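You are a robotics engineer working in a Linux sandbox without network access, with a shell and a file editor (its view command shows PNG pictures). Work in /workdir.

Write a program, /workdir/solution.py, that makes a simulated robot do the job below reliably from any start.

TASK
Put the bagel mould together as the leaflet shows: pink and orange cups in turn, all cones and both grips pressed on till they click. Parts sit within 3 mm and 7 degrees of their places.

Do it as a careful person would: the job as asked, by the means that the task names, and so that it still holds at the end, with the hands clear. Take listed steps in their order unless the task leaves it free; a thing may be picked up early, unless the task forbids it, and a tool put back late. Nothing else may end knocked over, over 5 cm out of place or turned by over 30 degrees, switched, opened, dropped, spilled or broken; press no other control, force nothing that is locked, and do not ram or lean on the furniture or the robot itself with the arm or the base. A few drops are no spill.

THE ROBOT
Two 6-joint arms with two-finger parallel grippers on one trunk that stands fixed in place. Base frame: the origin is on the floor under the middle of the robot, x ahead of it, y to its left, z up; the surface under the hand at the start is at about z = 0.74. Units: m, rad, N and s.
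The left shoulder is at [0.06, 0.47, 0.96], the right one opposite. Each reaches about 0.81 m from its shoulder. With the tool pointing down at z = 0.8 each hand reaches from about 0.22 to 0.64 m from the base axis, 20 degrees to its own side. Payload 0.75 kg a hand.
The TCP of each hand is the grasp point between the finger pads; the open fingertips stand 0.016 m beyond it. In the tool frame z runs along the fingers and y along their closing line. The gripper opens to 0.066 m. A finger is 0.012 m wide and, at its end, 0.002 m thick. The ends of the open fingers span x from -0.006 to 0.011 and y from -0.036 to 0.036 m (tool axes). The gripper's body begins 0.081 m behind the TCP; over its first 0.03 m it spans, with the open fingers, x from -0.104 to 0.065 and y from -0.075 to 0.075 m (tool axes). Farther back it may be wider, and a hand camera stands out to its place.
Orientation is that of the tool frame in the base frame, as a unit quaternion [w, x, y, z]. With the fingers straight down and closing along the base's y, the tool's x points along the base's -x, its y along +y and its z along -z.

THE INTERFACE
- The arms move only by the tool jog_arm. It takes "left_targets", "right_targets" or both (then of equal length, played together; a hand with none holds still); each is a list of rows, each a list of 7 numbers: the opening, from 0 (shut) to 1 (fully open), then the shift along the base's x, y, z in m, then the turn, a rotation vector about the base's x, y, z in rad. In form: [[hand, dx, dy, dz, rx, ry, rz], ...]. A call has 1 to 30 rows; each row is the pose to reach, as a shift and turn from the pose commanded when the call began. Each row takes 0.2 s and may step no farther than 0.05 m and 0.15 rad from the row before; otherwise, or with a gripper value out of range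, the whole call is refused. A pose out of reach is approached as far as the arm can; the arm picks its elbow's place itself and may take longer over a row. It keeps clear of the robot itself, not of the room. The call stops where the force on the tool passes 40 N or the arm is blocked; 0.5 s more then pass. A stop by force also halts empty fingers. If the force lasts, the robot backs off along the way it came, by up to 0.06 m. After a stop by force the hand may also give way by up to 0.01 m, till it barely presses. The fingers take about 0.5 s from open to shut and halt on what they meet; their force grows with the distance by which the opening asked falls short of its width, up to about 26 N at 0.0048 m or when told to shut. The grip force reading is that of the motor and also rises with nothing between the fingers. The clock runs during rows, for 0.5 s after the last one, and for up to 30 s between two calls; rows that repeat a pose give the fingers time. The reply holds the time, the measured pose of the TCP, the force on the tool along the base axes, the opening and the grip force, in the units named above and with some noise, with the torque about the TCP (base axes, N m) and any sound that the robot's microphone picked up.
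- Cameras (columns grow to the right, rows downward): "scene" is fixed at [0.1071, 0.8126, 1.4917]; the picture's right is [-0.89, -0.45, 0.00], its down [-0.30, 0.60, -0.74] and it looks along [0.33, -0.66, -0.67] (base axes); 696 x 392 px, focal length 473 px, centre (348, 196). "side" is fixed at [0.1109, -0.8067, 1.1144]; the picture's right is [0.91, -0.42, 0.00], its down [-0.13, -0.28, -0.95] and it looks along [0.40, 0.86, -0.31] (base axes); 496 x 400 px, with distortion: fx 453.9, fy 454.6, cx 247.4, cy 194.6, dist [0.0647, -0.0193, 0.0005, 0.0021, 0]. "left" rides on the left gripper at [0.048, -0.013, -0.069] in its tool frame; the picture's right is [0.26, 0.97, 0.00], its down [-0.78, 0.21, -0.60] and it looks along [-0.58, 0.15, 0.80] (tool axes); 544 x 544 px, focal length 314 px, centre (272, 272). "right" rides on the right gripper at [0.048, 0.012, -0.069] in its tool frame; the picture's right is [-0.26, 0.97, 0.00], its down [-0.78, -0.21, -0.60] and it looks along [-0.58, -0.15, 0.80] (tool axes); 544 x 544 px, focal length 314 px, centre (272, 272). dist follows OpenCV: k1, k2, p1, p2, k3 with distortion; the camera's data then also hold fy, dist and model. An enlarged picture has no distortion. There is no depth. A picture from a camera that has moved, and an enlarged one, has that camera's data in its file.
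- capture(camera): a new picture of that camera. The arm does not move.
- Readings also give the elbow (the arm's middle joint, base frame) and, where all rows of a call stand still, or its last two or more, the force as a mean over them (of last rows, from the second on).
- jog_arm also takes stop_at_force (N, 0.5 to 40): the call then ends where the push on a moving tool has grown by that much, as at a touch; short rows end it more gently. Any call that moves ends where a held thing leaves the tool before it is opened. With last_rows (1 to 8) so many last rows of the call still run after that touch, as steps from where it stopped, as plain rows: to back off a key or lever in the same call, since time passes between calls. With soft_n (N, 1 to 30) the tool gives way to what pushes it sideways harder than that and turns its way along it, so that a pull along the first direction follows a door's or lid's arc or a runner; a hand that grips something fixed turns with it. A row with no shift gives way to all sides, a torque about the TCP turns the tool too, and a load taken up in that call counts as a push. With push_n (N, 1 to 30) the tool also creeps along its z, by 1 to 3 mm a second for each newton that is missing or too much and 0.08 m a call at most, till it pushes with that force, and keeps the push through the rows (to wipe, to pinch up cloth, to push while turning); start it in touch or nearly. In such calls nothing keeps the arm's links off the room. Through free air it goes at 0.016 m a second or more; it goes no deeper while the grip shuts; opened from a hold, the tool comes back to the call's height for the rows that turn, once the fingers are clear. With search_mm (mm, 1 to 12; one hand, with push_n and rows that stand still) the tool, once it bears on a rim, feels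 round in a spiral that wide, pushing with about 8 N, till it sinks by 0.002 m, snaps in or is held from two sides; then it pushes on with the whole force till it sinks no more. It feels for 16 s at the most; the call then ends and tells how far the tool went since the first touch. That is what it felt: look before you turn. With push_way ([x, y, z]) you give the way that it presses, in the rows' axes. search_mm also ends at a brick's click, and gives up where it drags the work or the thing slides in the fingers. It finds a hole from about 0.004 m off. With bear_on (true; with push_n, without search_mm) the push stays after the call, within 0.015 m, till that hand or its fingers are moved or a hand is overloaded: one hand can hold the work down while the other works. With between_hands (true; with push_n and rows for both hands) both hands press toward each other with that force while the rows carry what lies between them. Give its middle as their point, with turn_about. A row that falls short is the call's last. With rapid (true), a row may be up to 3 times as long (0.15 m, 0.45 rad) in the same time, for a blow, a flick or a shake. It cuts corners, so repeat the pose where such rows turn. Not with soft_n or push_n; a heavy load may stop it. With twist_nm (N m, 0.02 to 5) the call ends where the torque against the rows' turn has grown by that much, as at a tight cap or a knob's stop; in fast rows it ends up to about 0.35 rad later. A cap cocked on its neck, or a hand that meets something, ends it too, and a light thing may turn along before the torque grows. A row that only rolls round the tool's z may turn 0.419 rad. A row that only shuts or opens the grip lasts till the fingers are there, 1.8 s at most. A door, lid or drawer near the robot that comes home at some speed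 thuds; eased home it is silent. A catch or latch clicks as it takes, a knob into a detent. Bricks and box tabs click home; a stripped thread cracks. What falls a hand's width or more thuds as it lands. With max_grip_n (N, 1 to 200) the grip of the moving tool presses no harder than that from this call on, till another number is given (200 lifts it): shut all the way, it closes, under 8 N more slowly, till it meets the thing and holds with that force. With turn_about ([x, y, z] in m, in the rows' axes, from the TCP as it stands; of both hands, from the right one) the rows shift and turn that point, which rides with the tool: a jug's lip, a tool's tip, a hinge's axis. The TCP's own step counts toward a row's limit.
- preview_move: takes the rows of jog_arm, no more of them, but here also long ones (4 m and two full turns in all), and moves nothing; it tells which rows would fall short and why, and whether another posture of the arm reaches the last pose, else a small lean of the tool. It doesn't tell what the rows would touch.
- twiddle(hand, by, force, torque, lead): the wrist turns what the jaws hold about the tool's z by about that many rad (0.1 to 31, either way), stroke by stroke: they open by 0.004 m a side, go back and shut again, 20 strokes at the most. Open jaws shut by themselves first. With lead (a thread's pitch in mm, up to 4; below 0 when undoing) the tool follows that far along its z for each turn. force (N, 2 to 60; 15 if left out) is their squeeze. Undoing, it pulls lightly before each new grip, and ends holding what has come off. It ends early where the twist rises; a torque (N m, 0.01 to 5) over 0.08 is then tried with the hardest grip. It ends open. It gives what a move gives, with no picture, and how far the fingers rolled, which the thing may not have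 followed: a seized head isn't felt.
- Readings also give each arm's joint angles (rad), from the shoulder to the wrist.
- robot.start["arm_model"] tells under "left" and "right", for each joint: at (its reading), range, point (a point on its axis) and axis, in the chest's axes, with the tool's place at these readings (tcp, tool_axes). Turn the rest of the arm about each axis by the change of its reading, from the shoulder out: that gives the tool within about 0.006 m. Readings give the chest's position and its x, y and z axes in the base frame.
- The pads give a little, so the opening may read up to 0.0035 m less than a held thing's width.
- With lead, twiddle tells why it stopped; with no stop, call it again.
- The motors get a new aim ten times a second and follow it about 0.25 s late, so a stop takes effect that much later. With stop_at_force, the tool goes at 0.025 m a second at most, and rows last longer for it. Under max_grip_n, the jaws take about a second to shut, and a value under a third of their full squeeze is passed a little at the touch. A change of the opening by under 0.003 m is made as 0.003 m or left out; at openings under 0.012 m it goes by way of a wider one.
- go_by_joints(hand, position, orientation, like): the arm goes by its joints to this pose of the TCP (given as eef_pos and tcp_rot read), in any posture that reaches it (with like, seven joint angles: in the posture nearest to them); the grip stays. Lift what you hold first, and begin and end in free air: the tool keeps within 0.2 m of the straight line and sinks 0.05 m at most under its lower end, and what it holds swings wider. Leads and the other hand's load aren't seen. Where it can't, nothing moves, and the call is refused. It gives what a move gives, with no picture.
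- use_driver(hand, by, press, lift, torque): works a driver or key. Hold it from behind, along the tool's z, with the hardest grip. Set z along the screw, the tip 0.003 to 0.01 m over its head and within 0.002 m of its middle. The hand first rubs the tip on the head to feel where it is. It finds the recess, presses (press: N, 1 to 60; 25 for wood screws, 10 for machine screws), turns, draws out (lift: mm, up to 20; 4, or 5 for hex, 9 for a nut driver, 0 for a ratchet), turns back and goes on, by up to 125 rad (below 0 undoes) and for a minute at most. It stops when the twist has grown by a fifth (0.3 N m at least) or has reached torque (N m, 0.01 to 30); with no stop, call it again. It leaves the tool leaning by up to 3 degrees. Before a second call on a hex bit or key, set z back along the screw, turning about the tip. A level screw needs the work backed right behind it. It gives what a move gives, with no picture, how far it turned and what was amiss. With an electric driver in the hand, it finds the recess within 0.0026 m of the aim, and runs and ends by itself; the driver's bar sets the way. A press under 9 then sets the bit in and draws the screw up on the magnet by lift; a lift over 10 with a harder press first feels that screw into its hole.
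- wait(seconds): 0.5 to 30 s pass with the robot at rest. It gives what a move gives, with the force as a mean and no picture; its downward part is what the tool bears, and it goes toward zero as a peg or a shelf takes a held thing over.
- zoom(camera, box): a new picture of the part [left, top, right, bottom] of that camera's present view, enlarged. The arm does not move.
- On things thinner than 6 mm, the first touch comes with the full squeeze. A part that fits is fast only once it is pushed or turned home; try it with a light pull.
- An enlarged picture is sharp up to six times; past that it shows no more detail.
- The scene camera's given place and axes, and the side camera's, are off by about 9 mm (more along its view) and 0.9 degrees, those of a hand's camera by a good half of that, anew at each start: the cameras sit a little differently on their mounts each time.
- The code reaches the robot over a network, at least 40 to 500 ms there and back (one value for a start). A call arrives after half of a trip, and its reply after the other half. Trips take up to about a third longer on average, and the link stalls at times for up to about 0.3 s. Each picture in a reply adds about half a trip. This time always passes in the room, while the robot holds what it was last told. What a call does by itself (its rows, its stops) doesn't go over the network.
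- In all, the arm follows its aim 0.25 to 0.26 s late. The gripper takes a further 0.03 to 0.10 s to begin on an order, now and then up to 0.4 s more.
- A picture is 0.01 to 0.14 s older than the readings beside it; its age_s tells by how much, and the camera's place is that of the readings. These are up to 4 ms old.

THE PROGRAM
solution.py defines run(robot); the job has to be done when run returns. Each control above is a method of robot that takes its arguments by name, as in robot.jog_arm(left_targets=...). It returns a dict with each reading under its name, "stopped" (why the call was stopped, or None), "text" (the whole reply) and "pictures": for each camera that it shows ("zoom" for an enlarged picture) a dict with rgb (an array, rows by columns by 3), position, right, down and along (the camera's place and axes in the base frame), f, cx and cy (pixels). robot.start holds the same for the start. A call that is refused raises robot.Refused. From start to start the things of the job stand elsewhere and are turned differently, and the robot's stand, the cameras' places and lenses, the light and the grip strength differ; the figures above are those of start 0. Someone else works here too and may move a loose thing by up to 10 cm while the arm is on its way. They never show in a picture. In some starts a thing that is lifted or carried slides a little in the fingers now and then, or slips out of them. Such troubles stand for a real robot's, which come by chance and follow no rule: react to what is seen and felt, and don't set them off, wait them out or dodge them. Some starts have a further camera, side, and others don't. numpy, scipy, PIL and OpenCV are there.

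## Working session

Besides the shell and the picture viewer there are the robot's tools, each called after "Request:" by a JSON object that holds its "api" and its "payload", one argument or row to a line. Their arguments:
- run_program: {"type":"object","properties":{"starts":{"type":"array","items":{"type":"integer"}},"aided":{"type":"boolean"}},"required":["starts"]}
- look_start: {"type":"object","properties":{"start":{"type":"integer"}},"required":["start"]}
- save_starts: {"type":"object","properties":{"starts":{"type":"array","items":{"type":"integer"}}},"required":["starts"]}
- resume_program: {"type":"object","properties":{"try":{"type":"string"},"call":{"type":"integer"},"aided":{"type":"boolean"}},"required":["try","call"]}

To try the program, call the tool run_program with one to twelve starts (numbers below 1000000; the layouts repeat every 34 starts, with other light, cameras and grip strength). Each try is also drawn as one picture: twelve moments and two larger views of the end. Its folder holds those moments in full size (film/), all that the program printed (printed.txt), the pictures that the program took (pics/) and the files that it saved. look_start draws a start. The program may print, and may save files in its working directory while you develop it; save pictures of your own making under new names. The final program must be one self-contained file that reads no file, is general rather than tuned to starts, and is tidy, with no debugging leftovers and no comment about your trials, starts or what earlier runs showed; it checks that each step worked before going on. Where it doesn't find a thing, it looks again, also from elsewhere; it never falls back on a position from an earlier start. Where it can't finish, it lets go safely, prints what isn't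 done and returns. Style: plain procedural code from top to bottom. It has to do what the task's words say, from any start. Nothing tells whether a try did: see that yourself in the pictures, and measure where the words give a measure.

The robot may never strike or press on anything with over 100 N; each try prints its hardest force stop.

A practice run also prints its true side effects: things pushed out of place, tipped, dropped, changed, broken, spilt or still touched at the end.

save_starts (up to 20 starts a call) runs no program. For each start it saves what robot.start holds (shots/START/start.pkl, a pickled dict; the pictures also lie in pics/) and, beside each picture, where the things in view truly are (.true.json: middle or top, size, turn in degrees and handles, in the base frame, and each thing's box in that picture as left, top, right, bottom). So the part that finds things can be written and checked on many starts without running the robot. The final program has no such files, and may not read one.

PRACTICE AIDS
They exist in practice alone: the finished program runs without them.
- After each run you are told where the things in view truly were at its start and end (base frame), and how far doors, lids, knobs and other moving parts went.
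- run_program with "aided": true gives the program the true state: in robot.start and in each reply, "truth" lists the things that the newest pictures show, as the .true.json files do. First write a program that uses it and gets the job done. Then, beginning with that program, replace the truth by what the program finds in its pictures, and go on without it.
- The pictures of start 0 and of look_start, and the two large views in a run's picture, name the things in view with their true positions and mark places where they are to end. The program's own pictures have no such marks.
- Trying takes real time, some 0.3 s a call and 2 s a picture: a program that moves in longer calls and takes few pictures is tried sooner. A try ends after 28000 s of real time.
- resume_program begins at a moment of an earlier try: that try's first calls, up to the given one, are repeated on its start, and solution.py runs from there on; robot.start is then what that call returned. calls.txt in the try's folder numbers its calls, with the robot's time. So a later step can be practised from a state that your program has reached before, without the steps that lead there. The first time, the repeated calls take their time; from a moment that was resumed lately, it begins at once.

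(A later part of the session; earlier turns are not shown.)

```bash
cd /workdir/dev; cat p4_plan.py
```

```text
# ---------------------------------------------------------------- keeping clear

# Points on the hand, in its tool frame: the slide, the camera and its bracket, the wrist; and one finger.
BODY = np.array([(x, y, -0.075) for x in (-0.022, 0.022) for y in np.linspace(-0.075, 0.075, 11)]
                + [(x, y, z) for y in (-0.026, -0.009, 0.009, 0.026)
                   for x, z in ((0.038, -0.07), (0.055, -0.071), (0.066, -0.083), (0.066, -0.11), (-0.04, -0.08),
                                (-0.06, -0.082), (-0.08, -0.086), (-0.107, -0.096), (-0.107, -0.135))]
                + list(lathe((0.05, -0.15), (0.05, -0.22))[::5]))
FINGER = np.vstack([np.linspace(tip, root, 8) for tip, root in (
    ((0.005, 0, 0), (0.02, 0.005, -0.065)), ((0.005, 0.002, 0), (0.02, 0.028, -0.065)),
    ((-0.005, 0, 0), (-0.032, 0.005, -0.065)), ((-0.005, 0.002, 0), (-0.032, 0.028, -0.065)))]) + TIP
TRAVEL_HEIGHT = TABLE + 0.052
PARKED = np.array([0.0, -0.2, 1.95, 0.0, 1.35, 0.0])


def finger_points(gap):
    finger = FINGER + [0.0, gap / 2, 0.0]
    return np.vstack([finger, finger * [1, -1, 1]])


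def disc(radius):
    return cv2.getStructuringElement(cv2.MORPH_ELLIPSE, (2 * int(round(radius / CELL)) + 1,) * 2)


def all_but(*skip):
    things = [world["frame"]] + world["parts"] + placed_parts()
    return [thing for thing in things if thing["pose"] is not None and not any(thing is other for other in skip)]


def tops_of(things, margin):
    """The height of these things on the level grid, each wider by the margin."""
    tops = np.full(GRID.shape[:2], TABLE, np.float32)
    pieces = [piece @ thing["pose"][1].T + thing["pose"][0] for thing in things for piece in solids(thing)]
    for piece in sorted(pieces, key=lambda piece: piece[:, 2].max()):
        cv2.fillConvexPoly(tops, cv2.convexHull(np.round(cell_of(piece)).astype(np.int32)), float(piece[:, 2].max()))
    return cv2.dilate(tops, disc(margin))


def heights(things, margin):
    return np.maximum(tops_of(things, margin), world["room"])


def height_maps(things):
    """The heights with the margin that must be kept, and with the one that is better kept."""
    return heights(things, 0.004), heights(things, 0.014)


def height_under(tops, points):
    cells = np.clip(np.round(cell_of(points)).astype(int), 0, [tops.shape[1] - 1, tops.shape[0] - 1])
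    return tops[cells[..., 1], cells[..., 0]]


def clearance(tops, pose, points):
    placed = points @ pose[1].T + pose[0]
    return (placed[:, 2] - height_under(tops, placed)).min()


def folds_in(q):
    """Whether the bracket on the hand would come near the forearm."""
    bracket = about_y(q[4]) @ about_z(q[5]) @ np.array([[-0.107, -0.107], [-0.024, 0.024], [0.062, 0.062]])
    return bool(((bracket[2] < 0.03) & (length(bracket[:2].T) < 0.05)).any())


def strain(q):
    """How near a posture is to the ends of the joints' ranges."""
    spare = np.minimum(q - JOINT_LOW, JOINT_HIGH - q) / [0.1, 0.25, 0.35, 1.2, 0.4, 0.3]
    return (np.maximum(1 - spare, 0) ** 2).sum()


def posture(hand, pose, gap, tops, room=-0.002, slack=0.0):
    """The readings for a tool pose, or None if it is out of reach or touches something."""
    q = joints_for(hand, *pose, slack)
    if q is None or folds_in(q + arms[hand]["offsets"]):
        return None
    return q if min(clearance(tops, pose, finger_points(gap)), clearance(tops, pose, BODY) - 0.008) > room else None


def moving_points(hand):
    arm = arms[hand]
    points = [finger_points(max(arm["gap"], arm["opening"])), BODY]
    if arm["held"] is not None:
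        points += [piece[::4] @ arm["hold"][1].T + arm["hold"][0] for piece in solids(arm["held"])]
    return np.vstack(points)


def raised(hand, q, points):
    """The posture straight above this one in which the hand and its load clear all parts."""
    place, axes = tool_pose(hand, q)
    lift = TRAVEL_HEIGHT - (points @ axes[2] + place[2]).min()
    high = joints_for(hand, place + lift * UP, axes, slack=0.2) if lift > 0.002 else q
    return q - [0, lift / 0.5, 0, 0, 0, 0] if high is None else high


def cross(hand, goal):
    """Up, across and down to a posture."""
    points, tops = moving_points(hand), np.maximum(heights(all_but(), 0.01), TRAVEL_HEIGHT - 0.018)
    start, end = raised(hand, arms[hand]["q"], points), raised(hand, goal, points)

    def headroom(path):
        return min(-1.0 if folds_in(q) else clearance(tops, tool_pose(hand, q), points)
                   for a, b in zip(path, path[1:]) for q in np.linspace(a, b, int(abs(b - a).max() / 0.05) + 3)[1:-1])

    paths = [[start, end]]
    for lift in (0.05, 0.12, 0.25, 0.45):
        over, tucked = lift * np.array([0, -1, 0, 0, 0, 0]), lift * np.array([0, -2, 1, 0, -0.3, 0])
        paths += [[start, (start + end) / 2 + over, end],
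                  [start, 0.85 * start + 0.15 * end + over, 0.15 * start + 0.85 * end + over, end],
                  [start, start + tucked, end + tucked, end]]
    path = next((path for path in paths if headroom(path) > 0.008), None) or max(paths, key=headroom)
    path = [arms[hand]["q"]] + path + [goal]
    return drive(hand, [b for a, b in zip(path, path[1:]) if abs(b - a).max() > 1e-6] or [goal])


def park(hand):
    return abs(arms[hand]["q"] - PARKED).max() < 0.1 or cross(hand, PARKED)


def travel(hand, goal):
    """Goes to a posture, with the other arm out of the way."""
    return park(OTHER[hand]) and cross(hand, goal)


# ---------------------------------------------------------------- looking

ROUND = np.radians(np.arange(0, 360, 15))

# Where a camera surveys the table from: ahead, to its arm's own side, with the hand's heading and lean.
OUTLOOKS = ((0.46, 0.40, -1.57, 0.6), (0.46, 0.47, 1.57, 0.6), (0.47, 0.15, 1.57, 0.6), (0.42, 0.12, -0.1, 0.8))


def viewing_postures(hand, point, distances, backs=(0.0,)):
    """Postures whose camera has the point just beyond the fingertips, at one of these distances."""
    tops, postures = np.maximum(heights(all_but(), 0.02), TABLE + 0.05), []
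    toward = about_z(bearing(point - shoulder(hand)))[:, 0]
    ray = np.array([-np.sin(0.28), -0.1 * SIDE[hand], np.cos(0.28)])
    for axes in (tool_axes(heading, lean) for heading in ROUND[::2] for lean in (-0.3, -0.05, 0.2, 0.45, 0.7)):
        places = [point - back * toward - axes @ (MOUNT_PLACE[hand] + distance * ray)
                  for back in backs for distance in distances]
        choices = [posture(hand, (place, axes), FULL_GAP, tops, 0.015) for place in places]
        postures += [q for q in choices if q is not None][:1]
    return postures


def overviews(hand):
    """Pictures down on this arm's half of the table, from the outside in, and from other places each time."""
    arm, s = arms[hand], SIDE[hand]
    shift = np.array([(0.0, 0.0, 0.0), (0.04, 0.03, -0.04), (-0.03, -0.02, -0.03)][arm["surveys"] % 3])
    arm["opening"], arm["surveys"] = FULL_GAP, arm["surveys"] + 1
    for x, y, heading, lean in OUTLOOKS:
        axes = tool_axes(s * heading, lean)
        q = joints_for(hand, (shift + [x, y, 1.15]) * [1, -s, 1] - axes @ MOUNT_PLACE[hand], axes, slack=0.1)
        if q is not None and travel(hand, q):
            yield take_view(hand)


def frame_views(hand, count):
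    """Pictures of the frame with the wrist turned in ways that differ as much as can be."""
    postures, chosen = viewing_postures(hand, world["frame"]["pose"][0], (0.22, 0.27), (0.0, 0.05)), []

    def novelty(q):
        return min([length((q - other) * [1, 1, 1, 1, 1.5, 0.4]) for other in chosen], default=9.0) - 0.3 * strain(q)

    for _ in range(min(count, len(postures))):
        chosen.append(max(postures, key=novelty))
    chosen.sort(key=lambda q: -(q[3] + q[5]) * np.sign(arms[hand]["q"][5]))
    return [take_view(hand) for q in chosen if travel(hand, q)]


def looks_at(point):
    """Pictures of a place from above with each free hand, and then of the whole table."""
    hands = [hand for hand in SIDE if arms[hand]["held"] is None]
    hands.sort(key=lambda hand: length(point - shoulder(hand)))
    for hand in hands:
        postures = viewing_postures(hand, point, (0.27, 0.22), (0.0, 0.05, 0.1))
        costs = [strain(q) + 0.1 * abs(q[5]) + 5 * length((tool_pose(hand, q)[0] - point)[:2]) for q in postures]
        arms[hand]["opening"] = FULL_GAP
        if postures and travel(hand, postures[np.argmin(costs)]):
            yield take_view(hand)
    for hand in hands:
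        yield from overviews(hand)


# ---------------------------------------------------------------- planning grasps

LEANS = (0.25, 0.0, 0.45, 0.62, -0.3, -0.55)
SKEWS = (0.0, 0.22, -0.22, 0.44, -0.44)
HOVER = 0.045
NO_WAY = {"cost": np.inf}


def cheapest(ways):
    return min(ways, key=lambda way: way["cost"], default=NO_WAY)


def possible(way):
    return way["cost"] < np.inf


def first_way(plan, parts):
    """The plan for the first of these parts that has one, or None."""
    return next(filter(possible, map(plan, parts)), None)


def upright(part):
    return part["pose"][1][2, 2] > 0.9


def cup_kinds(axis):
    """A tilted cup is best met from its open side, and with both fingers at one height of its wall."""
    leans = LEANS + (0.72,)
    if length(axis[:2]) < 0.08:
        return [(0.0248, 0.058, ROUND, leans, (0.0,), 0.0)]
    ways = [(heading, lean, -axis @ tool_axes(heading, lean)) for heading in bearing(axis) + ROUND for lean in leans]
    return [(0.0248, 0.058, [heading], (lean,), (0.0,), 8 * abs(slope) + 1 - steepness)
            for heading, lean, (_, slope, steepness) in ways if steepness > 0.33]


def styles(part):
    """The ways to hold a part: where along its axis, across what width, with which headings, lean and skew.

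    With a skew the fingers come down at an angle to the part and swing it round as they shut.
    """
    shape, axes = SHAPE[part["kind"]], part["pose"][1]
    if shape == "grip":
        yaw = bearing(axes[:, 0]) + np.array([0.0, np.pi])
        kinds = [(0.009, 0.02, yaw, LEANS[:-1], SKEWS, 0.0), (0.009, 0.02, yaw, (-0.55, 0.72, -0.8), SKEWS, 1.0),
                 (0.009, 0.06, yaw + np.pi / 2, LEANS + (0.72, -0.8), (0.0,), 6.0)]
    elif shape == "cup":
        kinds = cup_kinds(axes[:, 2])
    elif upright(part):
        kinds = [(0.027, 0.0135, ROUND, LEANS, (0.0,), 0.0)]
    else:
        yaw = bearing(axes[:, 2])
        kinds = [(0.025, 0.0135, [yaw + np.pi], (0.5, 0.6, 0.7, 0.25, -0.3, -0.6, -0.72, -0.78, -0.85), SKEWS, 0.0),
                 (0.025, 0.0135, [yaw], (-0.7, -0.78, -0.85, -0.3, 0.25, 0.5, 0.72), SKEWS, 0.0),
                 (0.0175, 0.035, [yaw + np.pi / 2, yaw - np.pi / 2],
                  (0.25, 0.55, 0.73, -0.5, -0.6, -0.68, -0.78, -0.85), SKEWS[:3], 2.0),
                 (0.0175, 0.0135, [yaw, yaw + np.pi],
                  (0.55, 0.73, -0.5, -0.6, -0.68, -0.78), (0.66, -0.66, 0.9, -0.9, 1.1, -1.1), 0.0)]
    return [{"along": along, "width": width, "gap": min(width + 0.022 + 0.025 * abs(skew), FULL_GAP),
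             "headings": headings, "lean": lean, "skew": skew, "name": (width, lean, skew),
             "cost": cost + (lean - 0.2) ** 2 + 8 * abs(skew)}
            for along, width, headings, leans, skews, cost in kinds for lean in leans for skew in skews]


def grasp_pose(part, style, heading):
    """The tool pose whose fingertips reach a little below the point that they pinch."""
    axes = tool_axes(heading, style["lean"])
    steepness = -axes[:, 2] @ (part["pose"][1][:, 2] if SHAPE[part["kind"]] == "cup" else UP)
    beyond = (0.006 - 0.005 * np.sqrt(max(1 - steepness ** 2, 0.0))) / steepness
    return part["pose"][0] + style["along"] * part["pose"][1][:, 2] + beyond * axes[:, 2] - axes @ TIP, axes


def ease(hand, pose, gap, maps, slack=0.0):
    """What it costs to come down to a tool pose."""
    q = posture(hand, pose, gap, maps[0], -0.002 - slack / 25, slack)
    high = None if q is None else joints_for(hand, pose[0] + HOVER * UP, pose[1], slack=0.1 + slack)
    if high is None or abs(high - q).max() > 0.5:
        return np.inf
    return strain(q) + 0.04 * abs(q - arms[hand]["q"]).max() + (posture(hand, pose, gap, maps[1]) is None)


def best_grasp(hand, part, style, maps, slack=0.0):
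    """The easiest heading for a style; what has failed on this part before costs more."""
    poses = [grasp_pose(part, style, heading + style["skew"]) for heading in style["headings"]]
    costs = [ease(hand, pose, style["gap"], maps, slack) for pose in poses]
    best = int(np.argmin(costs))
    heading, failures = style["headings"][best], part.get("failures", []).count((hand, style["name"]))
    return {"cost": costs[best] + style["cost"] + 0.7 * failures, "hand": hand, "part": part, "style": style,
            "heading": heading, "pose": poses[best], "hold": seen_from(grasp_pose(part, style, heading), part["pose"])}


def grasps(part, maps):
    hands = [hand for hand in SIDE if length(middle(part)[:2] - shoulder(hand)[:2]) < 0.78]
    ways = [best_grasp(hand, part, style, maps) for hand in hands for style in styles(part)]
    return sorted(filter(possible, ways), key=lambda way: way["cost"])


def holding(hold, pose):
    """The tool pose that gives the held thing this pose."""
    axes = pose[1] @ hold[1].T
    return pose[0] - axes @ hold[0], axes


def release_gap(grasp):
    return min(grasp["style"]["width"] + 0.012, FULL_GAP)


def best_setting(grasp, poses, maps, slack=0.0):
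    """The easiest of these poses to set a held thing in."""
    hand, hold, gap = grasp["hand"], grasp["hold"], release_gap(grasp)
    return cheapest({"cost": ease(hand, holding(hold, pose), gap, maps, slack), "pose": pose} for pose in poses)


def seat_poses(seat):
    place, axes = seat_pose(seat)
    return [(place, axes @ about_z(spin)) for spin in ((0.0, np.pi) if seat["kind"] == "grip" else ROUND)]


def seat_maps(seat, *skip):
    return height_maps(all_but(*skip, seat["cup"]["part"] if seat["kind"] == "cone" else None))


def standing_axes(hold):
    """How a part held like this is best stood on the table; None if it would fall over."""
    fingers = hold[1][2]
    lean = np.arccos(np.clip(-fingers[2], -1, 1))
    tilt = max(lean - (0.68 if hold[1][0, 2] > 0 else 0.82), 0.0)
    axis = np.cross(UP, fingers)
    return turn(tilt * axis / (length(axis) + 1e-9)) if tilt < 0.36 else None


def table_poses(grasp, spot, stand):
    shape = SHAPE[grasp["part"]["kind"]]
    axes = standing_axes(grasp["hold"]) if stand else grasp["part"]["pose"][1]
    return [] if axes is None else [resting(shape, spot, about_z(spin) @ axes) for spin in ROUND]


def elbow_room(part):
    """For each place on the table, the gap that would be left around the part there."""
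    bare = (cv2.erode(world["table"], disc(0.02)) > 0) & (heights(all_but(part), 0.002) < TABLE + 0.001)
    distance = cv2.distanceTransform((bare & (world["reserved"] == 0)).astype(np.uint8), cv2.DIST_L2, 5) * CELL
    return distance - (0.016 if part["kind"] == "cone" else 0.033)


def free_spots(part, hands, toward):
    """Bare places on the table, the handiest for these arms first."""
    spots, room, chosen = GRID[::10, ::10], elbow_room(part)[::10, ::10], []
    cost = sum(((length(spots[..., :2] - shoulder(hand)[:2]) - 0.5) / 0.12) ** 2 for hand in hands)
    cost = cost + 25 * np.maximum(0.045 - room, 0) + 2 * length(spots[..., :2] - toward[:2])
    for spot in spots[room > 0.013][np.argsort(cost[room > 0.013])]:
        if len(chosen) < 12 and all(length(spot - other) > 0.035 for other in chosen):
            chosen.append(spot)
    return chosen


# ---------------------------------------------------------------- planning the next step

def plan_mount(part, seat, maps, known):
    """The best way to take a part straight to its seat; known keeps the seat's maps and the costs found there."""
    ways = []
    for grasp in grasps(part, maps) if upright(part) else []:
        key = grasp["hand"], grasp["style"]["name"]
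        if key not in known:
            known[key] = best_setting(grasp, seat_poses(seat), known["maps"])["cost"]
        ways += [] if grasp["style"]["skew"] else [dict(grasp, cost=grasp["cost"] + known[key], spot=None)]
    return cheapest(ways)


def plan_move(part, stand, takers, toward, worth):
    """The best way to move a part on the table; worth(part, maps) is what remains to do from there."""
    maps, ways, round_base = height_maps(all_but(part)), [], stand and part["kind"] != "grip"
    options = [grasp for grasp in grasps(part, maps) if not stand or standing_axes(grasp["hold"]) is not None]
    for hand in {grasp["hand"]: None for grasp in options}:
        for spot in free_spots(part, [hand] + takers, toward):
            for grasp in [grasp for grasp in options if grasp["hand"] == hand][:3]:
                poses = table_poses(grasp, spot, stand)
                tilt = np.arccos(min(poses[0][1][2, 2], 1.0)) if stand else 0.0
                for choice in [poses] if round_base else [[pose] for pose in poses[::2]]:
                    setting = best_setting(grasp, choice, maps)
                    cost = grasp["cost"] + setting["cost"] + 4 * tilt
                    ways.append(dict(grasp, cost=cost, spot=spot, stand=stand, goal=setting["pose"]))
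    best, known = NO_WAY, {}
    for way in sorted(filter(possible, ways), key=lambda way: way["cost"])[:60]:
        if way["cost"] >= best["cost"]:
            break
        axes = np.eye(3) if round_base else way["goal"][1]
        key = tuple(np.round(np.r_[way["spot"], axes.ravel()], 2))
        if key not in known:
            known[key] = worth(dict(part, pose=resting(SHAPE[part["kind"]], way["spot"], axes)), maps)
        best = cheapest([best, dict(way, cost=way["cost"] + known[key])])
    return best


def cost_to_stand(part, maps):
    return cheapest(grasp for grasp in grasps(part, maps) if standing_axes(grasp["hold"]) is not None)["cost"]


def plan_aside(part):
    """The best way to bring a part to a free and handy place, upright if that can be done at once."""
    way = plan_move(part, True, [], middle(part), cost_to_stand)
    if way["cost"] < 6.0 or upright(part):
        return way
    return cheapest([way, plan_move(part, False, [], middle(part), cost_to_stand)])


def plan_turning(part, toward):
    """The best way to lay a lying part down so that it is easier to stand up than now."""
    way = NO_WAY if upright(part) else plan_move(part, False, [], toward, cost_to_stand)
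    return way if way["cost"] < cost_to_stand(part, height_maps(all_but(part))) else NO_WAY


def plan_step(seat, parts):
    """The next thing to do toward filling a seat: mount a part, stand it where it can be mounted, or turn it first."""
    known, place = {"maps": seat_maps(seat)}, seat_pose(seat)[0]
    parts = sorted(parts, key=lambda part: length(middle(part) - place) - upright(part) + 0.1 * len(part["failures"]))
    direct = cheapest(plan_mount(part, seat, height_maps(all_but(part)), known) for part in parts)
    if direct["cost"] < 2.5:
        return direct

    def cost_to_mount(moved, maps):
        return plan_mount(moved, seat, maps, known)["cost"]

    taker, ways = min(SIDE, key=lambda hand: length(place - shoulder(hand))), [dict(direct, cost=direct["cost"] - 1.5)]
    for part in parts:
        ways.append(plan_move(part, True, [taker], place, cost_to_mount))
        if cheapest(ways)["cost"] < 3.5:
            break
    if cheapest(ways)["cost"] > 4.5:
        ways += [dict(way, cost=way["cost"] + 3.0) for way in (plan_turning(part, place) for part in parts)]
    return cheapest(ways)


def plan_unblocking(part):
    """The best way to move aside a loose part that keeps the hand from this one."""
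    grasp = cheapest(grasps(part, height_maps(all_but(*world["parts"]))))
    if not possible(grasp):
        return NO_WAY
    blockers = [other for other in world["parts"] if other is not part
                and posture(grasp["hand"], grasp["pose"], grasp["style"]["gap"], tops_of([other], 0.008)) is None]
    points = np.vstack([BODY, finger_points(FULL_GAP)]) @ grasp["pose"][1].T + grasp["pose"][0]
    cells = np.round(cell_of(points[points[:, 2] < TRAVEL_HEIGHT])).astype(np.int32)
    cv2.fillConvexPoly(world["reserved"], cv2.convexHull(cells), 1)
    return cheapest(plan_aside(other) for other in blockers)


# ---------------------------------------------------------------- planning a place for the frame

def mould_at(pose):
    """The finished mould, were the frame to lie like this."""
    parts = [{"kind": seat["kind"], "pose": carried(pose, (seat["place"], seat["axes"]))} for seat in world["seats"]]
    return [{"kind": "frame", "pose": pose}] + parts


def within_reach(pose, limit):
    """Whether every empty seat could be filled at no more than this cost with the frame in this pose."""
    parts = [part for part, seat in zip(mould_at(pose)[1:], world["seats"])
             if seat["part"] is None and SHAPE[seat["kind"]] != "cup"]
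    spans = [min(length((part["pose"][0] - shoulder(hand))[:2]) for hand in SIDE) for part in parts]
    costs = (cheapest(grasps(parts[i], [world["room"]] * 2))["cost"] for i in np.argsort(spans)[::-1])
    return max(spans, default=0.0) < 0.71 and all(cost < limit for cost in costs)


def hindrance(pose, part):
    """How much harder the mould as it is now, in this pose, would make it to take a part."""
    frame, *parts = mould_at(pose)
    maps = height_maps([frame] + [other for other, seat in zip(parts, world["seats"]) if seat["part"] is not None])
    free = cheapest(grasps(part, [world["room"]] * 2))
    return cheapest(grasps(part, maps))["cost"] - free["cost"] if possible(free) else 0.0


def handles():
    """Where the frame can be pinched: on the web between two empty holes, or on a bare rib."""
    empty = [seat["place"] * [1, 1, 0] for seat in world["seats"] if seat["part"] is None and seat["kind"] != "cone"]
    holes = [place for place in empty if abs(place[1]) > 0.01]
    webs = [((a + b) / 2 - 0.0015 * UP, bearing(b - a), 0.025, 0.0)
            for i, a in enumerate(holes) for b in holes[:i] if length(b - a) < 0.09]
    ribs = [(rib + 0.008 * UP, 0.0, 0.004, 2.0) for rib in empty if abs(rib[1]) < 0.01]
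    for place, across, width, cost in webs + ribs:
        handle = {"kind": "frame", "pose": carried(world["frame"]["pose"], (place, about_z(across)))}
        headings = bearing(handle["pose"][1][:, 1]) + np.array([0.0, np.pi])
        for lean in (0.25, 0.0, 0.45, -0.3, -0.55):
            yield handle, {"along": 0.0, "width": width, "gap": width + 0.022, "headings": headings, "lean": lean,
                           "skew": 0.0, "name": None, "cost": cost + 5 * length(place)}


def frame_path(goal):
    start = world["frame"]["pose"]
    return [nudged(start, share * pose_miss(start, goal)) for share in np.linspace(0, 1, 6)]


def plan_drag(hemmed):
    """The least shift of the frame that frees these parts and has all seats well within reach, and how to hold it."""
    start, maps = world["frame"]["pose"], [world["room"]] * 2
    free = (cv2.erode(world["table"], disc(0.01)) > 0) & (world["room"] < TABLE + 0.02)
    rim = np.vstack(SOLIDS["frame"][:2])[::5]
    spots = np.array([middle(part) for part in world["parts"]] + [np.zeros(3)])

    def cost(goal):
        local = abs((spots - goal[0]) @ goal[1])
        in_way = ((local[:, 0] < 0.18) & (local[:, 1] < 0.125)).sum()
        return length(pose_miss(start, goal) * [20, 20, 0, 0, 0, 3]) + 0.3 * in_way

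    goals = [nudged(start, np.array([x, y, 0, 0, 0, yaw])) for x in np.arange(-0.12, 0.061, 0.015)
             for y in np.arange(-0.12, 0.121, 0.03) for yaw in np.radians([0, -13, 13, -26, 26, -45, 45])]
    holds = [best_grasp(hand, handle, style, maps) for handle, style in handles() for hand in SIDE]
    holds = [dict(grasp, hold=seen_from(grasp["pose"], start)) for grasp in holds if possible(grasp)]
    for goal in sorted(goals, key=cost):
        on_table = height_under(free, rim @ goal[1].T + goal[0]).all()
        if on_table and within_reach(goal, 0.6) and all(hindrance(goal, part) < 2 for part in hemmed):
            way = cheapest(dict(grasp, cost=grasp["cost"] + best_setting(grasp, [goal], maps)["cost"], goal=goal)
                           for grasp in holds)
            if possible(way):
                return way
    return NO_WAY
```

```bash
cd /workdir/dev; cat p1_arm.py p3_find.py
```

```text
"""Puts the bagel mould together as the leaflet shows: pink cups, orange cups, cones, grips.

Both arms are first calibrated with their own cameras against the fingers and the mould's frame.
Every part is then measured close up before it is taken, and again in the fingers before it is set.
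"""
import cv2
import numpy as np
from scipy import ndimage
from scipy.spatial.transform import Rotation

TABLE = 0.74
UP = np.array([0.0, 0.0, 1.0])
SIDE = {"left": -1.0, "right": 1.0}
OTHER = {"left": "right", "right": "left"}

# The arm: link lengths, the joint ranges that are used, and each joint's dead band and stiffness.
UPPER_ARM, ELBOW_OFFSET, FOREARM, HAND = 0.30594, 0.1974, 0.300, 0.1998
JOINT_LOW = np.array([-1.2, -1.0, 0.60, -2.5, 0.25, -2.93])
JOINT_HIGH = np.array([1.9, 1.195, 2.70, 2.5, 2.0, 2.93])
DEAD_BAND = np.array([0.003, 0.020, 0.005, 0.002, 0.003, 0.002])
STIFFNESS = np.array([200.0, 290.0, 315.0, 60.0, 90.0, 30.0])

# The hand, in its tool frame: the middle of the fingertips and the camera's nominal mount.
FULL_GAP = 0.066
TIP = np.array([0.0027, 0.0, 0.0168])
MOUNT_PLACE = {hand: np.array([0.0477, 0.0126 * s, -0.070]) for hand, s in SIDE.items()}
MOUNT_AXES = {hand: Rotation.from_matrix([[-0.256 * s, -0.7757, -0.5769],
                                          [0.9667, -0.2051 * s, -0.1532 * s],
                                          [0.0, -0.5969, 0.8023]]).as_matrix() for hand, s in SIDE.items()}

# The robot with its clock, each arm's state and calibration, and what has been found on the table.
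link = {}
arms = {}
world = {}


# ---------------------------------------------------------------- geometry

def length(v):
    return np.linalg.norm(v, axis=-1)


def wrap(angle):
    return (angle + np.pi) % (2 * np.pi) - np.pi


def turn(vector):
    return cv2.Rodrigues(np.array(vector, float))[0]


def turn_of(matrix):
    return Rotation.from_matrix(matrix).as_rotvec()


def about_z(angle):
    c, s = np.cos(angle), np.sin(angle)
    return np.array([[c, -s, 0.0], [s, c, 0.0], [0.0, 0.0, 1.0]])


def about_y(angle):
    c, s = np.cos(angle), np.sin(angle)
    return np.array([[c, 0.0, s], [0.0, 1.0, 0.0], [-s, 0.0, c]])


def bearing(v):
    return np.arctan2(v[1], v[0])


def tool_axes(heading, lean):
    """Closing line level, camera side toward heading; with lean > 0 the fingers point that way too."""
    return about_z(heading + np.pi) @ about_y(np.pi + lean)


def solve(misses, start, guess, spread, softness, rounds=3):
    """Robust least squares; guess and spread are what is known beforehand."""
    x, spread = np.array(start, float), np.array(spread, float)
    for _ in range(rounds):
        miss = misses(x)
        slope = np.array([misses(x + step) - miss for step in np.diag(1e-4 * spread)]) / 1e-4
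        weighted = slope / (1 + (miss / softness) ** 2)
        x -= spread * np.linalg.solve(weighted @ slope.T + np.eye(len(x)), weighted @ miss + (x - guess) / spread)
    return x


# ---------------------------------------------------------------- kinematics

def shoulder(hand):
    return np.array([0.06, -0.47 * SIDE[hand], 0.96])


def forward(hand, q):
    s = SIDE[hand]
    waist = about_z(s * q[0])
    fore = waist @ about_y(q[1] + q[2])
    axes = fore @ about_z(s * q[3]) @ about_y(q[4]) @ about_z(s * q[5])
    elbow = shoulder(hand) + UPPER_ARM * waist @ about_y(q[1] + ELBOW_OFFSET)[:, 2]
    return elbow + FOREARM * fore[:, 2] + HAND * axes[:, 2], axes


def inverse(hand, place, axes):
    """Joint angles with the elbow up and the wrist bent down, or None out of reach."""
    s = SIDE[hand]
    wrist = place - HAND * axes[:, 2] - shoulder(hand)
    span = np.sqrt(wrist @ wrist)
    if not 0.1 < span < UPPER_ARM + FOREARM:
        return None
    bend = np.arccos((span ** 2 - UPPER_ARM ** 2 - FOREARM ** 2) / (2 * UPPER_ARM * FOREARM))
    lift = np.arccos(wrist[2] / span) - np.arctan2(FOREARM * np.sin(bend), UPPER_ARM + FOREARM * np.cos(bend))
    rest = (about_z(bearing(wrist)) @ about_y(lift + bend)).T @ axes
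    return np.array([s * bearing(wrist), lift - ELBOW_OFFSET, bend + ELBOW_OFFSET, s * bearing(rest[:, 2]),
                     np.arccos(max(-1.0, min(1.0, rest[2, 2]))), s * np.arctan2(rest[2, 1], -rest[2, 0])])


def pose_miss(pose, goal):
    return np.r_[goal[0] - pose[0], turn_of(goal[1] @ pose[1].T)]


def jacobian(hand, q):
    pose = forward(hand, q)
    return np.array([pose_miss(pose, forward(hand, q + step)) for step in 1e-5 * np.eye(6)]).T / 1e-5


def tool_pose(hand, q=None):
    """Where the tool truly is at these readings, by the calibration."""
    arm = arms[hand]
    place, axes = forward(hand, (arm["q"] if q is None else q) + arm["offsets"])
    return place + arm["base"], axes


def joints_for(hand, place, axes, slack=0.0):
    """The readings at which the tool truly has this pose, or None outside the joint ranges."""
    arm = arms[hand]
    q = inverse(hand, place - arm["base"], axes)
    if q is None:
        return None
    q = q - arm["offsets"]
    return q if (q > JOINT_LOW - slack).all() and (q < JOINT_HIGH + slack).all() else None


# ---------------------------------------------------------------- moving

def take_readings(reply):
    link["time"] = reply["time_s"]
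    for hand, arm in arms.items():
        arm["q"] = np.delete(np.array(reply[hand + "_joint angles"], float), 2)
        arm["gap"] = reply[hand + "_finger_gap"]


def jog(hand, rows, **options):
    """Sends rows with the present opening. False if they were refused, stopped or out of reach."""
    arm, robot = arms[hand], link["robot"]
    rows = [[min(1.0, arm["opening"] / FULL_GAP)] + [float(v) for v in row] for row in rows]
    try:
        reply = robot.jog_arm(**{hand + "_targets": rows}, **options)
    except robot.Refused:
        return False
    take_readings(reply)
    arm["sounds"] += " " + (reply.get("heard") or "")
    return not reply["stopped"] and "out of reach" not in reply["text"]


def set_gap(hand, gap, **options):
    """Opens or shuts the fingers, and waits till they are at rest."""
    arm = arms[hand]
    arm["opening"] = float(gap)
    jog(hand, [np.zeros(6)], **options)
    for _ in range(4):
        before = arm["gap"]
        jog(hand, [np.zeros(6)])
        if abs(arm["gap"] - before) < 0.001:
            break


def commanded(hand, aim):
    """The pose to command so that the joints, sagging under the arm's weight, pull toward aim."""
    upper, fore = UPPER_ARM * np.sin(aim[1] + ELBOW_OFFSET), FOREARM * np.sin(aim[1] + aim[2])
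    return forward(hand, aim - np.array([0.0, 0.061 * upper + 0.036 * fore, 0.033 * fore, 0.0, 0.0, 0.0]))


def steps(hand, start, end, pace=1.0):
    """Aims on the straight line in joint space, each a row's length from the last."""
    poses = [commanded(hand, aim) for aim in np.linspace(start, end, 7)]
    moves = np.array([pose_miss(a, b) for a, b in zip(poses, poses[1:])])
    rows = 6 * max(length(moves[:, :3]).max() / 0.044, length(moves[:, 3:]).max() / 0.125)
    return list(np.linspace(start, end, int(rows / pace) + 2)[1:])


def play(hand, aims):
    """Sends aims as rows. False if the arm was stopped."""
    arm = arms[hand]
    for batch in np.array_split(aims, len(aims) // 23 + 1):
        origin = commanded(hand, arm["aim"])
        if not jog(hand, [pose_miss(origin, commanded(hand, aim)) for aim in batch]):
            arm["aim"] = arm["q"]
            return False
        arm["aim"] = batch[-1]
    return True


def drive(hand, waypoints, pace=1.0):
    """Follows straight lines in joint space, leading each joint by its dead band. False if it was stopped."""
    arm = arms[hand]
    here, aims = arm["q"], [arm["aim"]]
    for goal in waypoints:
        lead = np.clip((goal - here) / 0.003, -1, 1) * DEAD_BAND
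        lead[1] = np.sign(goal[1] - here[1]) * DEAD_BAND[1] if abs(goal[1] - here[1]) > 3e-4 else 0.0
        if len(aims) == 1 and abs(here + lead - aims[0]).max() > 0.01:
            aims += steps(hand, aims[-1], here + lead)
        aims += steps(hand, aims[-1], goal + lead, pace)
        before, here = here, goal
    if abs(aims[-1] - aims[-2]).max() > 0.03:
        aims.insert(-1, 0.2 * aims[-2] + 0.8 * aims[-1])
    if not play(hand, aims[1:] + aims[-1:]):
        return False
    moved = (arm["q"] - before) * np.sign(lead) > 0.002
    arm["aim"] = arm["q"] + np.where(moved, lead, np.clip(arm["aim"] - arm["q"], -DEAD_BAND, DEAD_BAND))
    return True


def settle(hand, pose, within, point=TIP, way=UP):
    """Brings a point of the tool onto the line that runs this way through its goal, sparing the stiff shoulder."""
    arm = arms[hand]
    weight = np.array([1.0, 1.0, 0.2, 0.03, 0.03, 0.03])

    def miss_at(q):
        place, axes = tool_pose(hand, q)
        miss = pose_miss((place + axes @ point, axes), (pose[0] + pose[1] @ point, pose[1]))
        miss[:2] -= way[:2] * miss[2] / way[2]
        return miss * weight

    for _ in range(4):
        miss = miss_at(arm["q"])
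        note("settle", miss / weight * 1000)
        if length(miss[:3]) < within and length(miss[3:]) < 0.001:
            break
        rows = np.array([miss - miss_at(arm["q"] + step) for step in 1e-5 * np.eye(6)]).T / 1e-5
        damping = np.array([0.02, 0.03, 0.05, 0.02, 0.02, 0.01])
        for _ in range(2):
            step = np.linalg.solve(rows.T @ rows + np.diag(damping ** 2), rows.T @ miss)
            damping[1] = 30.0 if -0.008 < step[1] < 0.001 else damping[1]
        if not drive(hand, [arm["q"] + 0.85 * step]):
            return False
    return length(miss_at(arm["q"])[:3]) < 2.5 * within


def reach(hand, poses, pace=0.6):
    """Moves through nearby tool poses."""
    waypoints = [joints_for(hand, *pose, slack=0.12) for pose in poses]
    return not any(q is None for q in waypoints) and drive(hand, waypoints, pace)


def lean_on(hand, newtons):
    """Adds a push straight down, by asking each joint for its share of the torque."""
    arm = arms[hand]
    torques = jacobian(hand, arm["q"]).T @ np.r_[-newtons * UP, np.cross(tool_pose(hand)[1] @ TIP, -newtons * UP)]
    return play(hand, [arm["aim"] + share * torques / STIFFNESS for share in (0.5, 1.0, 1.0)])


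# ---------------------------------------------------------------- finding things

# By how much a part's patch is shrunk to part it from its neighbours, and the least and most area that is left.
PATCH = {"cup": (0.014, 4e-4, 4e-3), "cone": (0.002, 1e-4, 1.2e-3), "grip": (0.004, 3e-4, 2.5e-3)}


def largest_patch(mask, radius):
    patches = cv2.morphologyEx(mask.astype(np.uint8), cv2.MORPH_OPEN, disc(radius))
    count, labels, stats, _ = cv2.connectedComponentsWithStats(patches)
    return (labels == 1 + stats[1:, cv2.CC_STAT_AREA].argmax()).astype(np.uint8) if count > 1 else patches


def map_room(views):
    """Maps the table's top, and the leaflet as a steep slope that begins at its foot."""
    bare, bright = np.zeros((2,) + GRID.shape[:2])
    for view in views:
        light = over_table(view, "frame")
        green = greenness(cv2.blur(view["rgb"].astype(np.float32), (5, 5))) > 0.5 * greenness(table_colour(view))
        bare += from_above(view, np.where(green & (abs(light) < 0.6), 1.0, -0.5), TABLE, 12)
        white = (light > 0.6) & (feature(view, "red") < RED) & (things_mask(view, [world["frame"]], 8) == 0)
        bright += from_above(view, np.where(white, 1.0, -0.5), TABLE, 12)
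    top = largest_patch(bare > 0, 0.012)
    world["table"] = cv2.fillConvexPoly(top, cv2.convexHull(cv2.findNonZero(top)), 1)
    leaflet = largest_patch((bright > 0) & (GRID[..., 0] > 0.55) & (world["table"] > 0), 0.012)
    depth = np.cumsum(np.maximum.accumulate(leaflet, axis=1), axis=1) * CELL
    slope = (TABLE + np.minimum(3.0 * depth, 0.3)).astype(np.float32)
    world["room"] = np.maximum(cv2.dilate(slope, disc(0.012)), ROBOT_STAND)


def placed_parts():
    return [seat["part"] for seat in world["seats"] if seat["part"] is not None]


def is_taken(spot):
    """Whether a mounted part sits here."""
    return any(length(spot[:2] - middle(part)[:2]) < 0.025 for part in placed_parts())


def shows_table(view):
    """Where the line of sight meets the table's top, rather than the floor beyond its edge."""
    rows, columns = view["rgb"].shape[:2]
    places = on_level(view, np.mgrid[:columns, :rows].T, TABLE)
    return height_under(cv2.erode(world["table"], disc(0.006)), places).reshape(rows, columns) > 0


def part_mask(view, shape):
    red = feature(view, "red") > RED
    if shape == "cone":
        cups = cv2.dilate(red.astype(np.uint8), np.ones((5, 5)))
        others = things_mask(view, [world["frame"]] + placed_parts(), 5) | cups
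        return (over_table(view, shape) > np.where(shows_table(view), 0.6, 1.1)) & (others == 0)
    return red if shape == "cup" else feature(view, "teal") > TEAL


def blobs(view, mask, shape):
    """The middle and the bearing of each patch on the table that is about as large as such a part."""
    shrink, least, most = PATCH[shape]
    plan = (from_above(view, mask, TABLE + 0.012, 2) > 0.5).astype(np.uint8)
    plan = cv2.erode(cv2.morphologyEx(plan, cv2.MORPH_CLOSE, disc(shrink / 3)), disc(shrink))
    _, labels, stats, _ = cv2.connectedComponentsWithStats(plan)
    areas = stats[:, cv2.CC_STAT_AREA] * CELL ** 2
    for label in np.flatnonzero((areas > least) & (areas < most)):
        points = GRID[labels == label]
        spot = points.mean(0)
        if height_under(world["table"], spot) and height_under(world["room"], spot) < TABLE + 0.05:
            yield spot, bearing(np.linalg.eigh(np.cov(points[:, :2].T))[1][:, 1])


def spans_for(view, pose, slack):
    """Search widths in pixels, from this many metres down to the finest."""
    return np.round(np.geomspace(np.clip(slack * view["f"] / pose[0][2], 3, 30), 2, 5))


def fit_part(view, shape, pose, spread, slack, hidden, axes=np.eye(3), pieces=None, along=None, start=None):
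    """Fits a part's outline near a pose; spread tells how far a point on its axis may be off and turned."""
    camera, pivot = camera_pose(view), (along or MIDDLE[shape]) * pose[1][:, 2]

    def moved(x):
        turned = turn(axes @ x[3:])
        return pose[0] + axes @ x[:3] + pivot - turned @ pivot, turned @ pose[1]

    layer = feature(view, shape), hidden, lambda seen: silhouette(view, seen, pieces or SOLIDS[shape])
    spans = spans_for(view, seen_from(camera, pose), slack)
    fit = fit_outline(view, [layer], lambda x: seen_from(camera, moved(x)), spread, spans, start)
    return dict(fit, pose=moved(fit["x"]))


def on_frame(point, margin):
    x, y, _ = abs((point - world["frame"]["pose"][0]) @ world["frame"]["pose"][1]) - margin
    return any(x < piece[:, 0].max() and y < piece[:, 1].max() for piece in SOLIDS["frame"])


def fit_askew(view, shape, spot, yaw):
    """Fits a part that may lie at any height and tilt on the frame."""
    hidden, pixel = things_mask(view, placed_parts() + in_hand(view), 2), base_pixels(view, spot + (TABLE + 0.012) * UP)
    guesses = [(about_z(yaw), TABLE + height) for height in (0.004, 0.016, 0.028)]
    if shape == "cup":
        guesses += [(turn(0.52 * about_z(way)[:, 0]), TABLE + 0.004) for way in ROUND[::2]]
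    poses = [resting(shape, on_level(view, pixel, level + MIDDLE[shape])[0], axes, level) for axes, level in guesses]
    fits = [fit_part(view, shape, pose, [0.006, 0.006, 0.005, 0.15, 0.15, 0.2], 0.008, hidden) for pose in poses]
    note("askew", shape, *[v for fit in sorted(fits, key=lambda f: -f["share"])[:2] for v in (fit["pose"][0] * 1000, fit["pose"][1][:2, 2] * 100, fit["share"], fit["sight"])])
    return max(fits, key=lambda fit: fit["share"])


def find_parts(view, shape, mask):
    """The loose parts of one shape in this picture: at rest on the table, or askew on the frame."""
    hidden, found = things_mask(view, in_hand(view)), []
    for spot, yaw in blobs(view, mask, shape):
        if is_taken(spot):
            continue
        attitudes = [about_z(yaw)] + ([about_z(yaw) @ LYING, about_z(yaw + np.pi) @ LYING] if shape == "cone" else [])
        fits = [fit_part(view, shape, resting(shape, spot, axes), [0.006, 0.006, 0.002, 1e-4, 1e-4, 0.3], 0.005, hidden)
                for axes in attitudes]
        fit = max(fits, key=lambda fit: fit["share"])
        if shape != "cone" and on_frame(spot, 0.025) and (fit["share"] < 0.85 or on_frame(spot, 0.0)):
            fit = max([fit, fit_askew(view, shape, spot, yaw)], key=lambda fit: fit["share"])
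        if fit["share"] > 0.5 and fit["sight"] > 0.55:
            part = {"kind": shape, "pose": fit["pose"], "view": view["number"],
                    "merit": fit["share"] * fit["sight"] - 0.6 * length(spot + TABLE * UP - camera_pose(view)[0])}
            if shape == "cup":
                inside = base_pixels(view, lathe((0.02, 0.02)) + fit["pose"][0])
                _, g, b = np.median(sample(view["rgb"], inside[None])[0], axis=0)
                part["kind"] = "pink" if b > 0.85 * g else "orange"
            found.append(part)
    return found


def forget(part):
    world["parts"] = [other for other in world["parts"] if other is not part]


def note_parts(view, wanted=None):
    """Brings the list of loose parts up to date with a picture; the wanted one always takes the new pose."""
    for shape in MIDDLE:
        covers = placed_parts() + in_hand(view) + ([] if shape == "cup" else [world["frame"]])
        hidden = things_mask(view, covers, 10).astype(np.float32)
        mask = part_mask(view, shape) & (things_mask(view, in_hand(view), 8) == 0)
        for part in [part for part in world["parts"] if SHAPE[part["kind"]] == shape]:
            spots = base_pixels(view, middle(part) + lathe((0.003, 0.0), (0.008, 0.0)))
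            if not sample(hidden, spots, 1.0).any() and not sample(mask.astype(np.float32), spots).any():
                forget(part)
        for new in find_parts(view, shape, mask):
            old = next((part for part in world["parts"] if SHAPE[part["kind"]] == shape
                        and length(middle(part)[:2] - middle(new)[:2]) < (0.02 if shape == "cone" else 0.03)), None)
            if old is None:
                world["parts"].append(dict(new, failures=[]))
            elif old is wanted or new["merit"] > old["merit"]:
                old.update(new)


def seat_pose(seat):
    return carried(world["frame"]["pose"], (seat["place"], seat["axes"]))


def shift_frame(pose):
    """Notes a new pose of the frame; what sits in it goes along, and no longer passes for a loose part."""
    for part in placed_parts():
        part["pose"] = carried(pose, seen_from(world["frame"]["pose"], part["pose"]))
    world["frame"]["pose"] = pose
    world["parts"] = [part for part in world["parts"] if not is_taken(middle(part))]


def note_frame(view):
    """Finds the frame anew in a picture from above. False if it does not show."""
    old = world["frame"]["pose"]
    sighted = sight_frame(view, old, 0.25) or spot_frame(view, 0.25)
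    if sighted is None:
        return False
    place, axes = level_pose(carried(camera_pose(view), sighted))
    shift_frame((place, axes if axes[:, 0] @ old[1][:, 0] > 0 else axes @ about_z(np.pi)))
    return True


def in_hand(view):
    """The held part, as a list of none or one."""
    arm, tool = arms[view["hand"]], tool_pose(view["hand"], view["q"])
    return [] if arm["held"] is None else [dict(arm["held"], pose=carried(tool, arm["hold"]))]


def track_frame(view, pivot):
    """Refits the frame's pose close up, as it shows around the pivot. False if it is not there."""
    camera, (place, axes) = camera_pose(view), level_pose(world["frame"]["pose"])

    def moved(x):
        return pivot + x[:3] + turn(x[3:]) @ (place - pivot), turn(x[3:]) @ axes

    lines = frame_lines(seen_from(camera, (place, axes)))
    lines = lines[length(lines[:, 0] @ axes.T + place - pivot) < 0.16]
    parts = world["parts"] + placed_parts() + in_hand(view)
    layers = [(feature(view, "frame"), things_mask(view, parts, 6), lambda _: lines)]
    cups = [seat["part"] for seat in world["seats"] if seat["part"] is not None and SHAPE[seat["kind"]] == "cup"]
    near = [piece + seat["place"] for seat in world["seats"] for piece in CUP_TOP
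            if any(seat["part"] is cup for cup in cups) and length(seat_pose(seat)[0] - pivot) < 0.14]
    if near:
        others = [part for part in parts if not any(part is cup for cup in cups)]
        rims = silhouette(view, seen_from(camera, (place, axes)), near, 36)
        layers.append((feature(view, "cup"), things_mask(view, others, 6), lambda _: rims))
    spread = [0.005, 0.005, 0.002, 0.005, 0.005, 0.03]
    fit = fit_outline(view, layers, lambda x: seen_from(camera, moved(x)), spread, (18, 11, 6, 4, 3, 2))
    note("frame", fit["x"] * 1000, fit["share"], fit["count"])
    if fit["share"] < 0.45 or fit["count"] < 12:
        return False
    shift_frame(moved(fit["x"]))
    return True


def track_hold(view):
    """Refits how the held part sits in the fingers. False if it does not show there.

    A cone that has touched something has more likely swung about the pinch than slid.
    """
    arm, tool, part = arms[view["hand"]], tool_pose(view["hand"], view["q"]), in_hand(view)[0]
    shape, style, across = SHAPE[part["kind"]], arm["grasp"]["style"], arm["hold"][1][1]
    squash = 0.0 if shape == "cone" else max(0.0, 1 - (view["gap"] + 0.0007) / style["width"])
    pieces = [piece - squash * np.outer(piece @ across, across) for piece in SOLIDS[shape]]
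    hidden, swung = finger_mask(view, 3), shape == "cone" and arm["touched"]

    def fit_from(start, spread, slack):
        return fit_part(view, shape, part["pose"], spread, slack, hidden, tool[1], pieces, style["along"], start)

    spread = [0.0008, 0.0005, 0.0008, 0.01, 0.1, 0.01] if swung else [0.003, 0.0005, 0.002, 0.01, 0.02, 0.01]
    fit = fit_from(None, spread, 0.005)
    if fit["share"] < 0.8:
        tilts, swing = ((0,), [0.005, 0.01, 0.005]) if shape == "cup" else ((0, -0.3, 0.3), [0.04, 0.15, 0.08])
        spread = [0.005, 0.001, 0.005] + swing
        slides = [(x, 0, z, 0, tilt, 0) for x in (0, -0.005, 0.005) for z in (0, 0.006) for tilt in tilts]
        fits = [fit_from(slide, spread, 0.004) for slide in slides]
        slid = max(fits, key=lambda fit: fit["count"] * (1 - 0.3 * abs(fit["x"][4])))
        note("slid?", slid["x"] * 1000, slid["share"], slid["count"] / (fit["count"] + 0.1))
        fit = slid if slid["share"] > fit["share"] + 0.1 and slid["count"] > fit["count"] else fit
    note("hold", fit["x"] * 1000, fit["share"], fit["sight"])
    if fit["share"] < 0.4:
        return False
    arm["hold"] = seen_from(tool, fit["pose"])
    return True


def track_cup(view, seat):
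    """Refits the cup that a cone's seat lies in. False if it is not there."""
    cup = seat["cup"]["part"]
    hidden = things_mask(view, [part for part in placed_parts() if part is not cup] + in_hand(view), 3)
    spread = [0.003, 0.003, 0.0015, 0.005, 0.005, 1e-4]
    fit = fit_part(view, "cup", seat_pose(seat["cup"]), spread, 0.005, hidden, pieces=CUP_TOP)
    note("cup", fit["x"] * 1000, fit["share"], fit["sight"])
    if fit["share"] < 0.45:
        return False
    cup["pose"] = fit["pose"]
    seat["place"] = seen_from(world["frame"]["pose"], carried(fit["pose"], (CUP_FLOOR * UP, np.eye(3))))[0]
    return True


def note_jam(view, seat):
    """Whether a close picture shows the seat's cup stuck above its place; if so, it counts as loose again."""
    cup, spread = seat["part"], [0.003, 0.003, 0.003, 0.08, 0.08, 0.06]
    hidden = things_mask(view, [part for part in placed_parts() if part is not cup] + in_hand(view), 3)
    tilts = (0, 0), (0.11, 0), (-0.11, 0), (0, 0.11), (0, -0.11)
    starts = [np.zeros(6)] + [(0, 0, 0.004, *tilt, 0) for tilt in tilts]
    fits = [fit_part(view, "cup", seat_pose(seat), spread, 0.004, hidden, pieces=CUP_TOP, start=x) for x in starts]
    fit = max(fits, key=lambda fit: fit["count"])
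    jammed = fit["share"] > 0.8 and fit["x"][2] > 0.0028 and length(fit["x"][:2]) < 0.006
    note("JAM" if jammed else "no jam", fit["x"] * 1000, fit["share"])
    if jammed:
        seat["part"] = None
        world["parts"].append(dict(cup, pose=fit["pose"], failures=[]))
    return jammed


def sits_well(view, seat):
    """Whether the picture shows the seat's part in its place; None if the seat is hidden."""
    shape, pose = SHAPE[seat["kind"]], seat_pose(seat)
    if shape == "cone":
        spots = base_pixels(view, lathe((0.003, CONE_HEIGHT - 0.004)) + pose[0])
        if sample(things_mask(view, in_hand(view)).astype(np.float32), spots, 1.0).any():
            return None
        red, white = (np.median(sample(image, spots)) for image in (feature(view, "red"), over_table(view, "cone")))
        note("sits cone", red * 100, white)
        return bool(red < 0.055 and white > 0.4)
    others = [part for part in placed_parts()
              if part is not seat["part"] and (shape == "cup" or part["kind"] != "cone")]
    hidden = things_mask(view, others + in_hand(view), 3)
    spots = base_pixels(view, solids(seat)[0] @ pose[1].T + pose[0])
    if (sample(hidden.astype(np.float32), spots, 1.0) > 0).mean() > 0.5:
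        return None
    pieces = CUP_TOP if shape == "cup" else SOLIDS[shape]
    fit = fit_part(view, shape, pose, [0.003, 0.003, 0.002, 0.06, 0.06, 0.06], 0.004, hidden, pieces=pieces)
    note("sits", shape, fit["x"] * 1000, fit["share"], fit["sight"])
    miss = fit["x"]
    return bool(fit["share"] > 0.55 and length(miss[:2]) < 0.005 and miss[2] < 0.0025 and length(miss[3:]) < 0.12)
```

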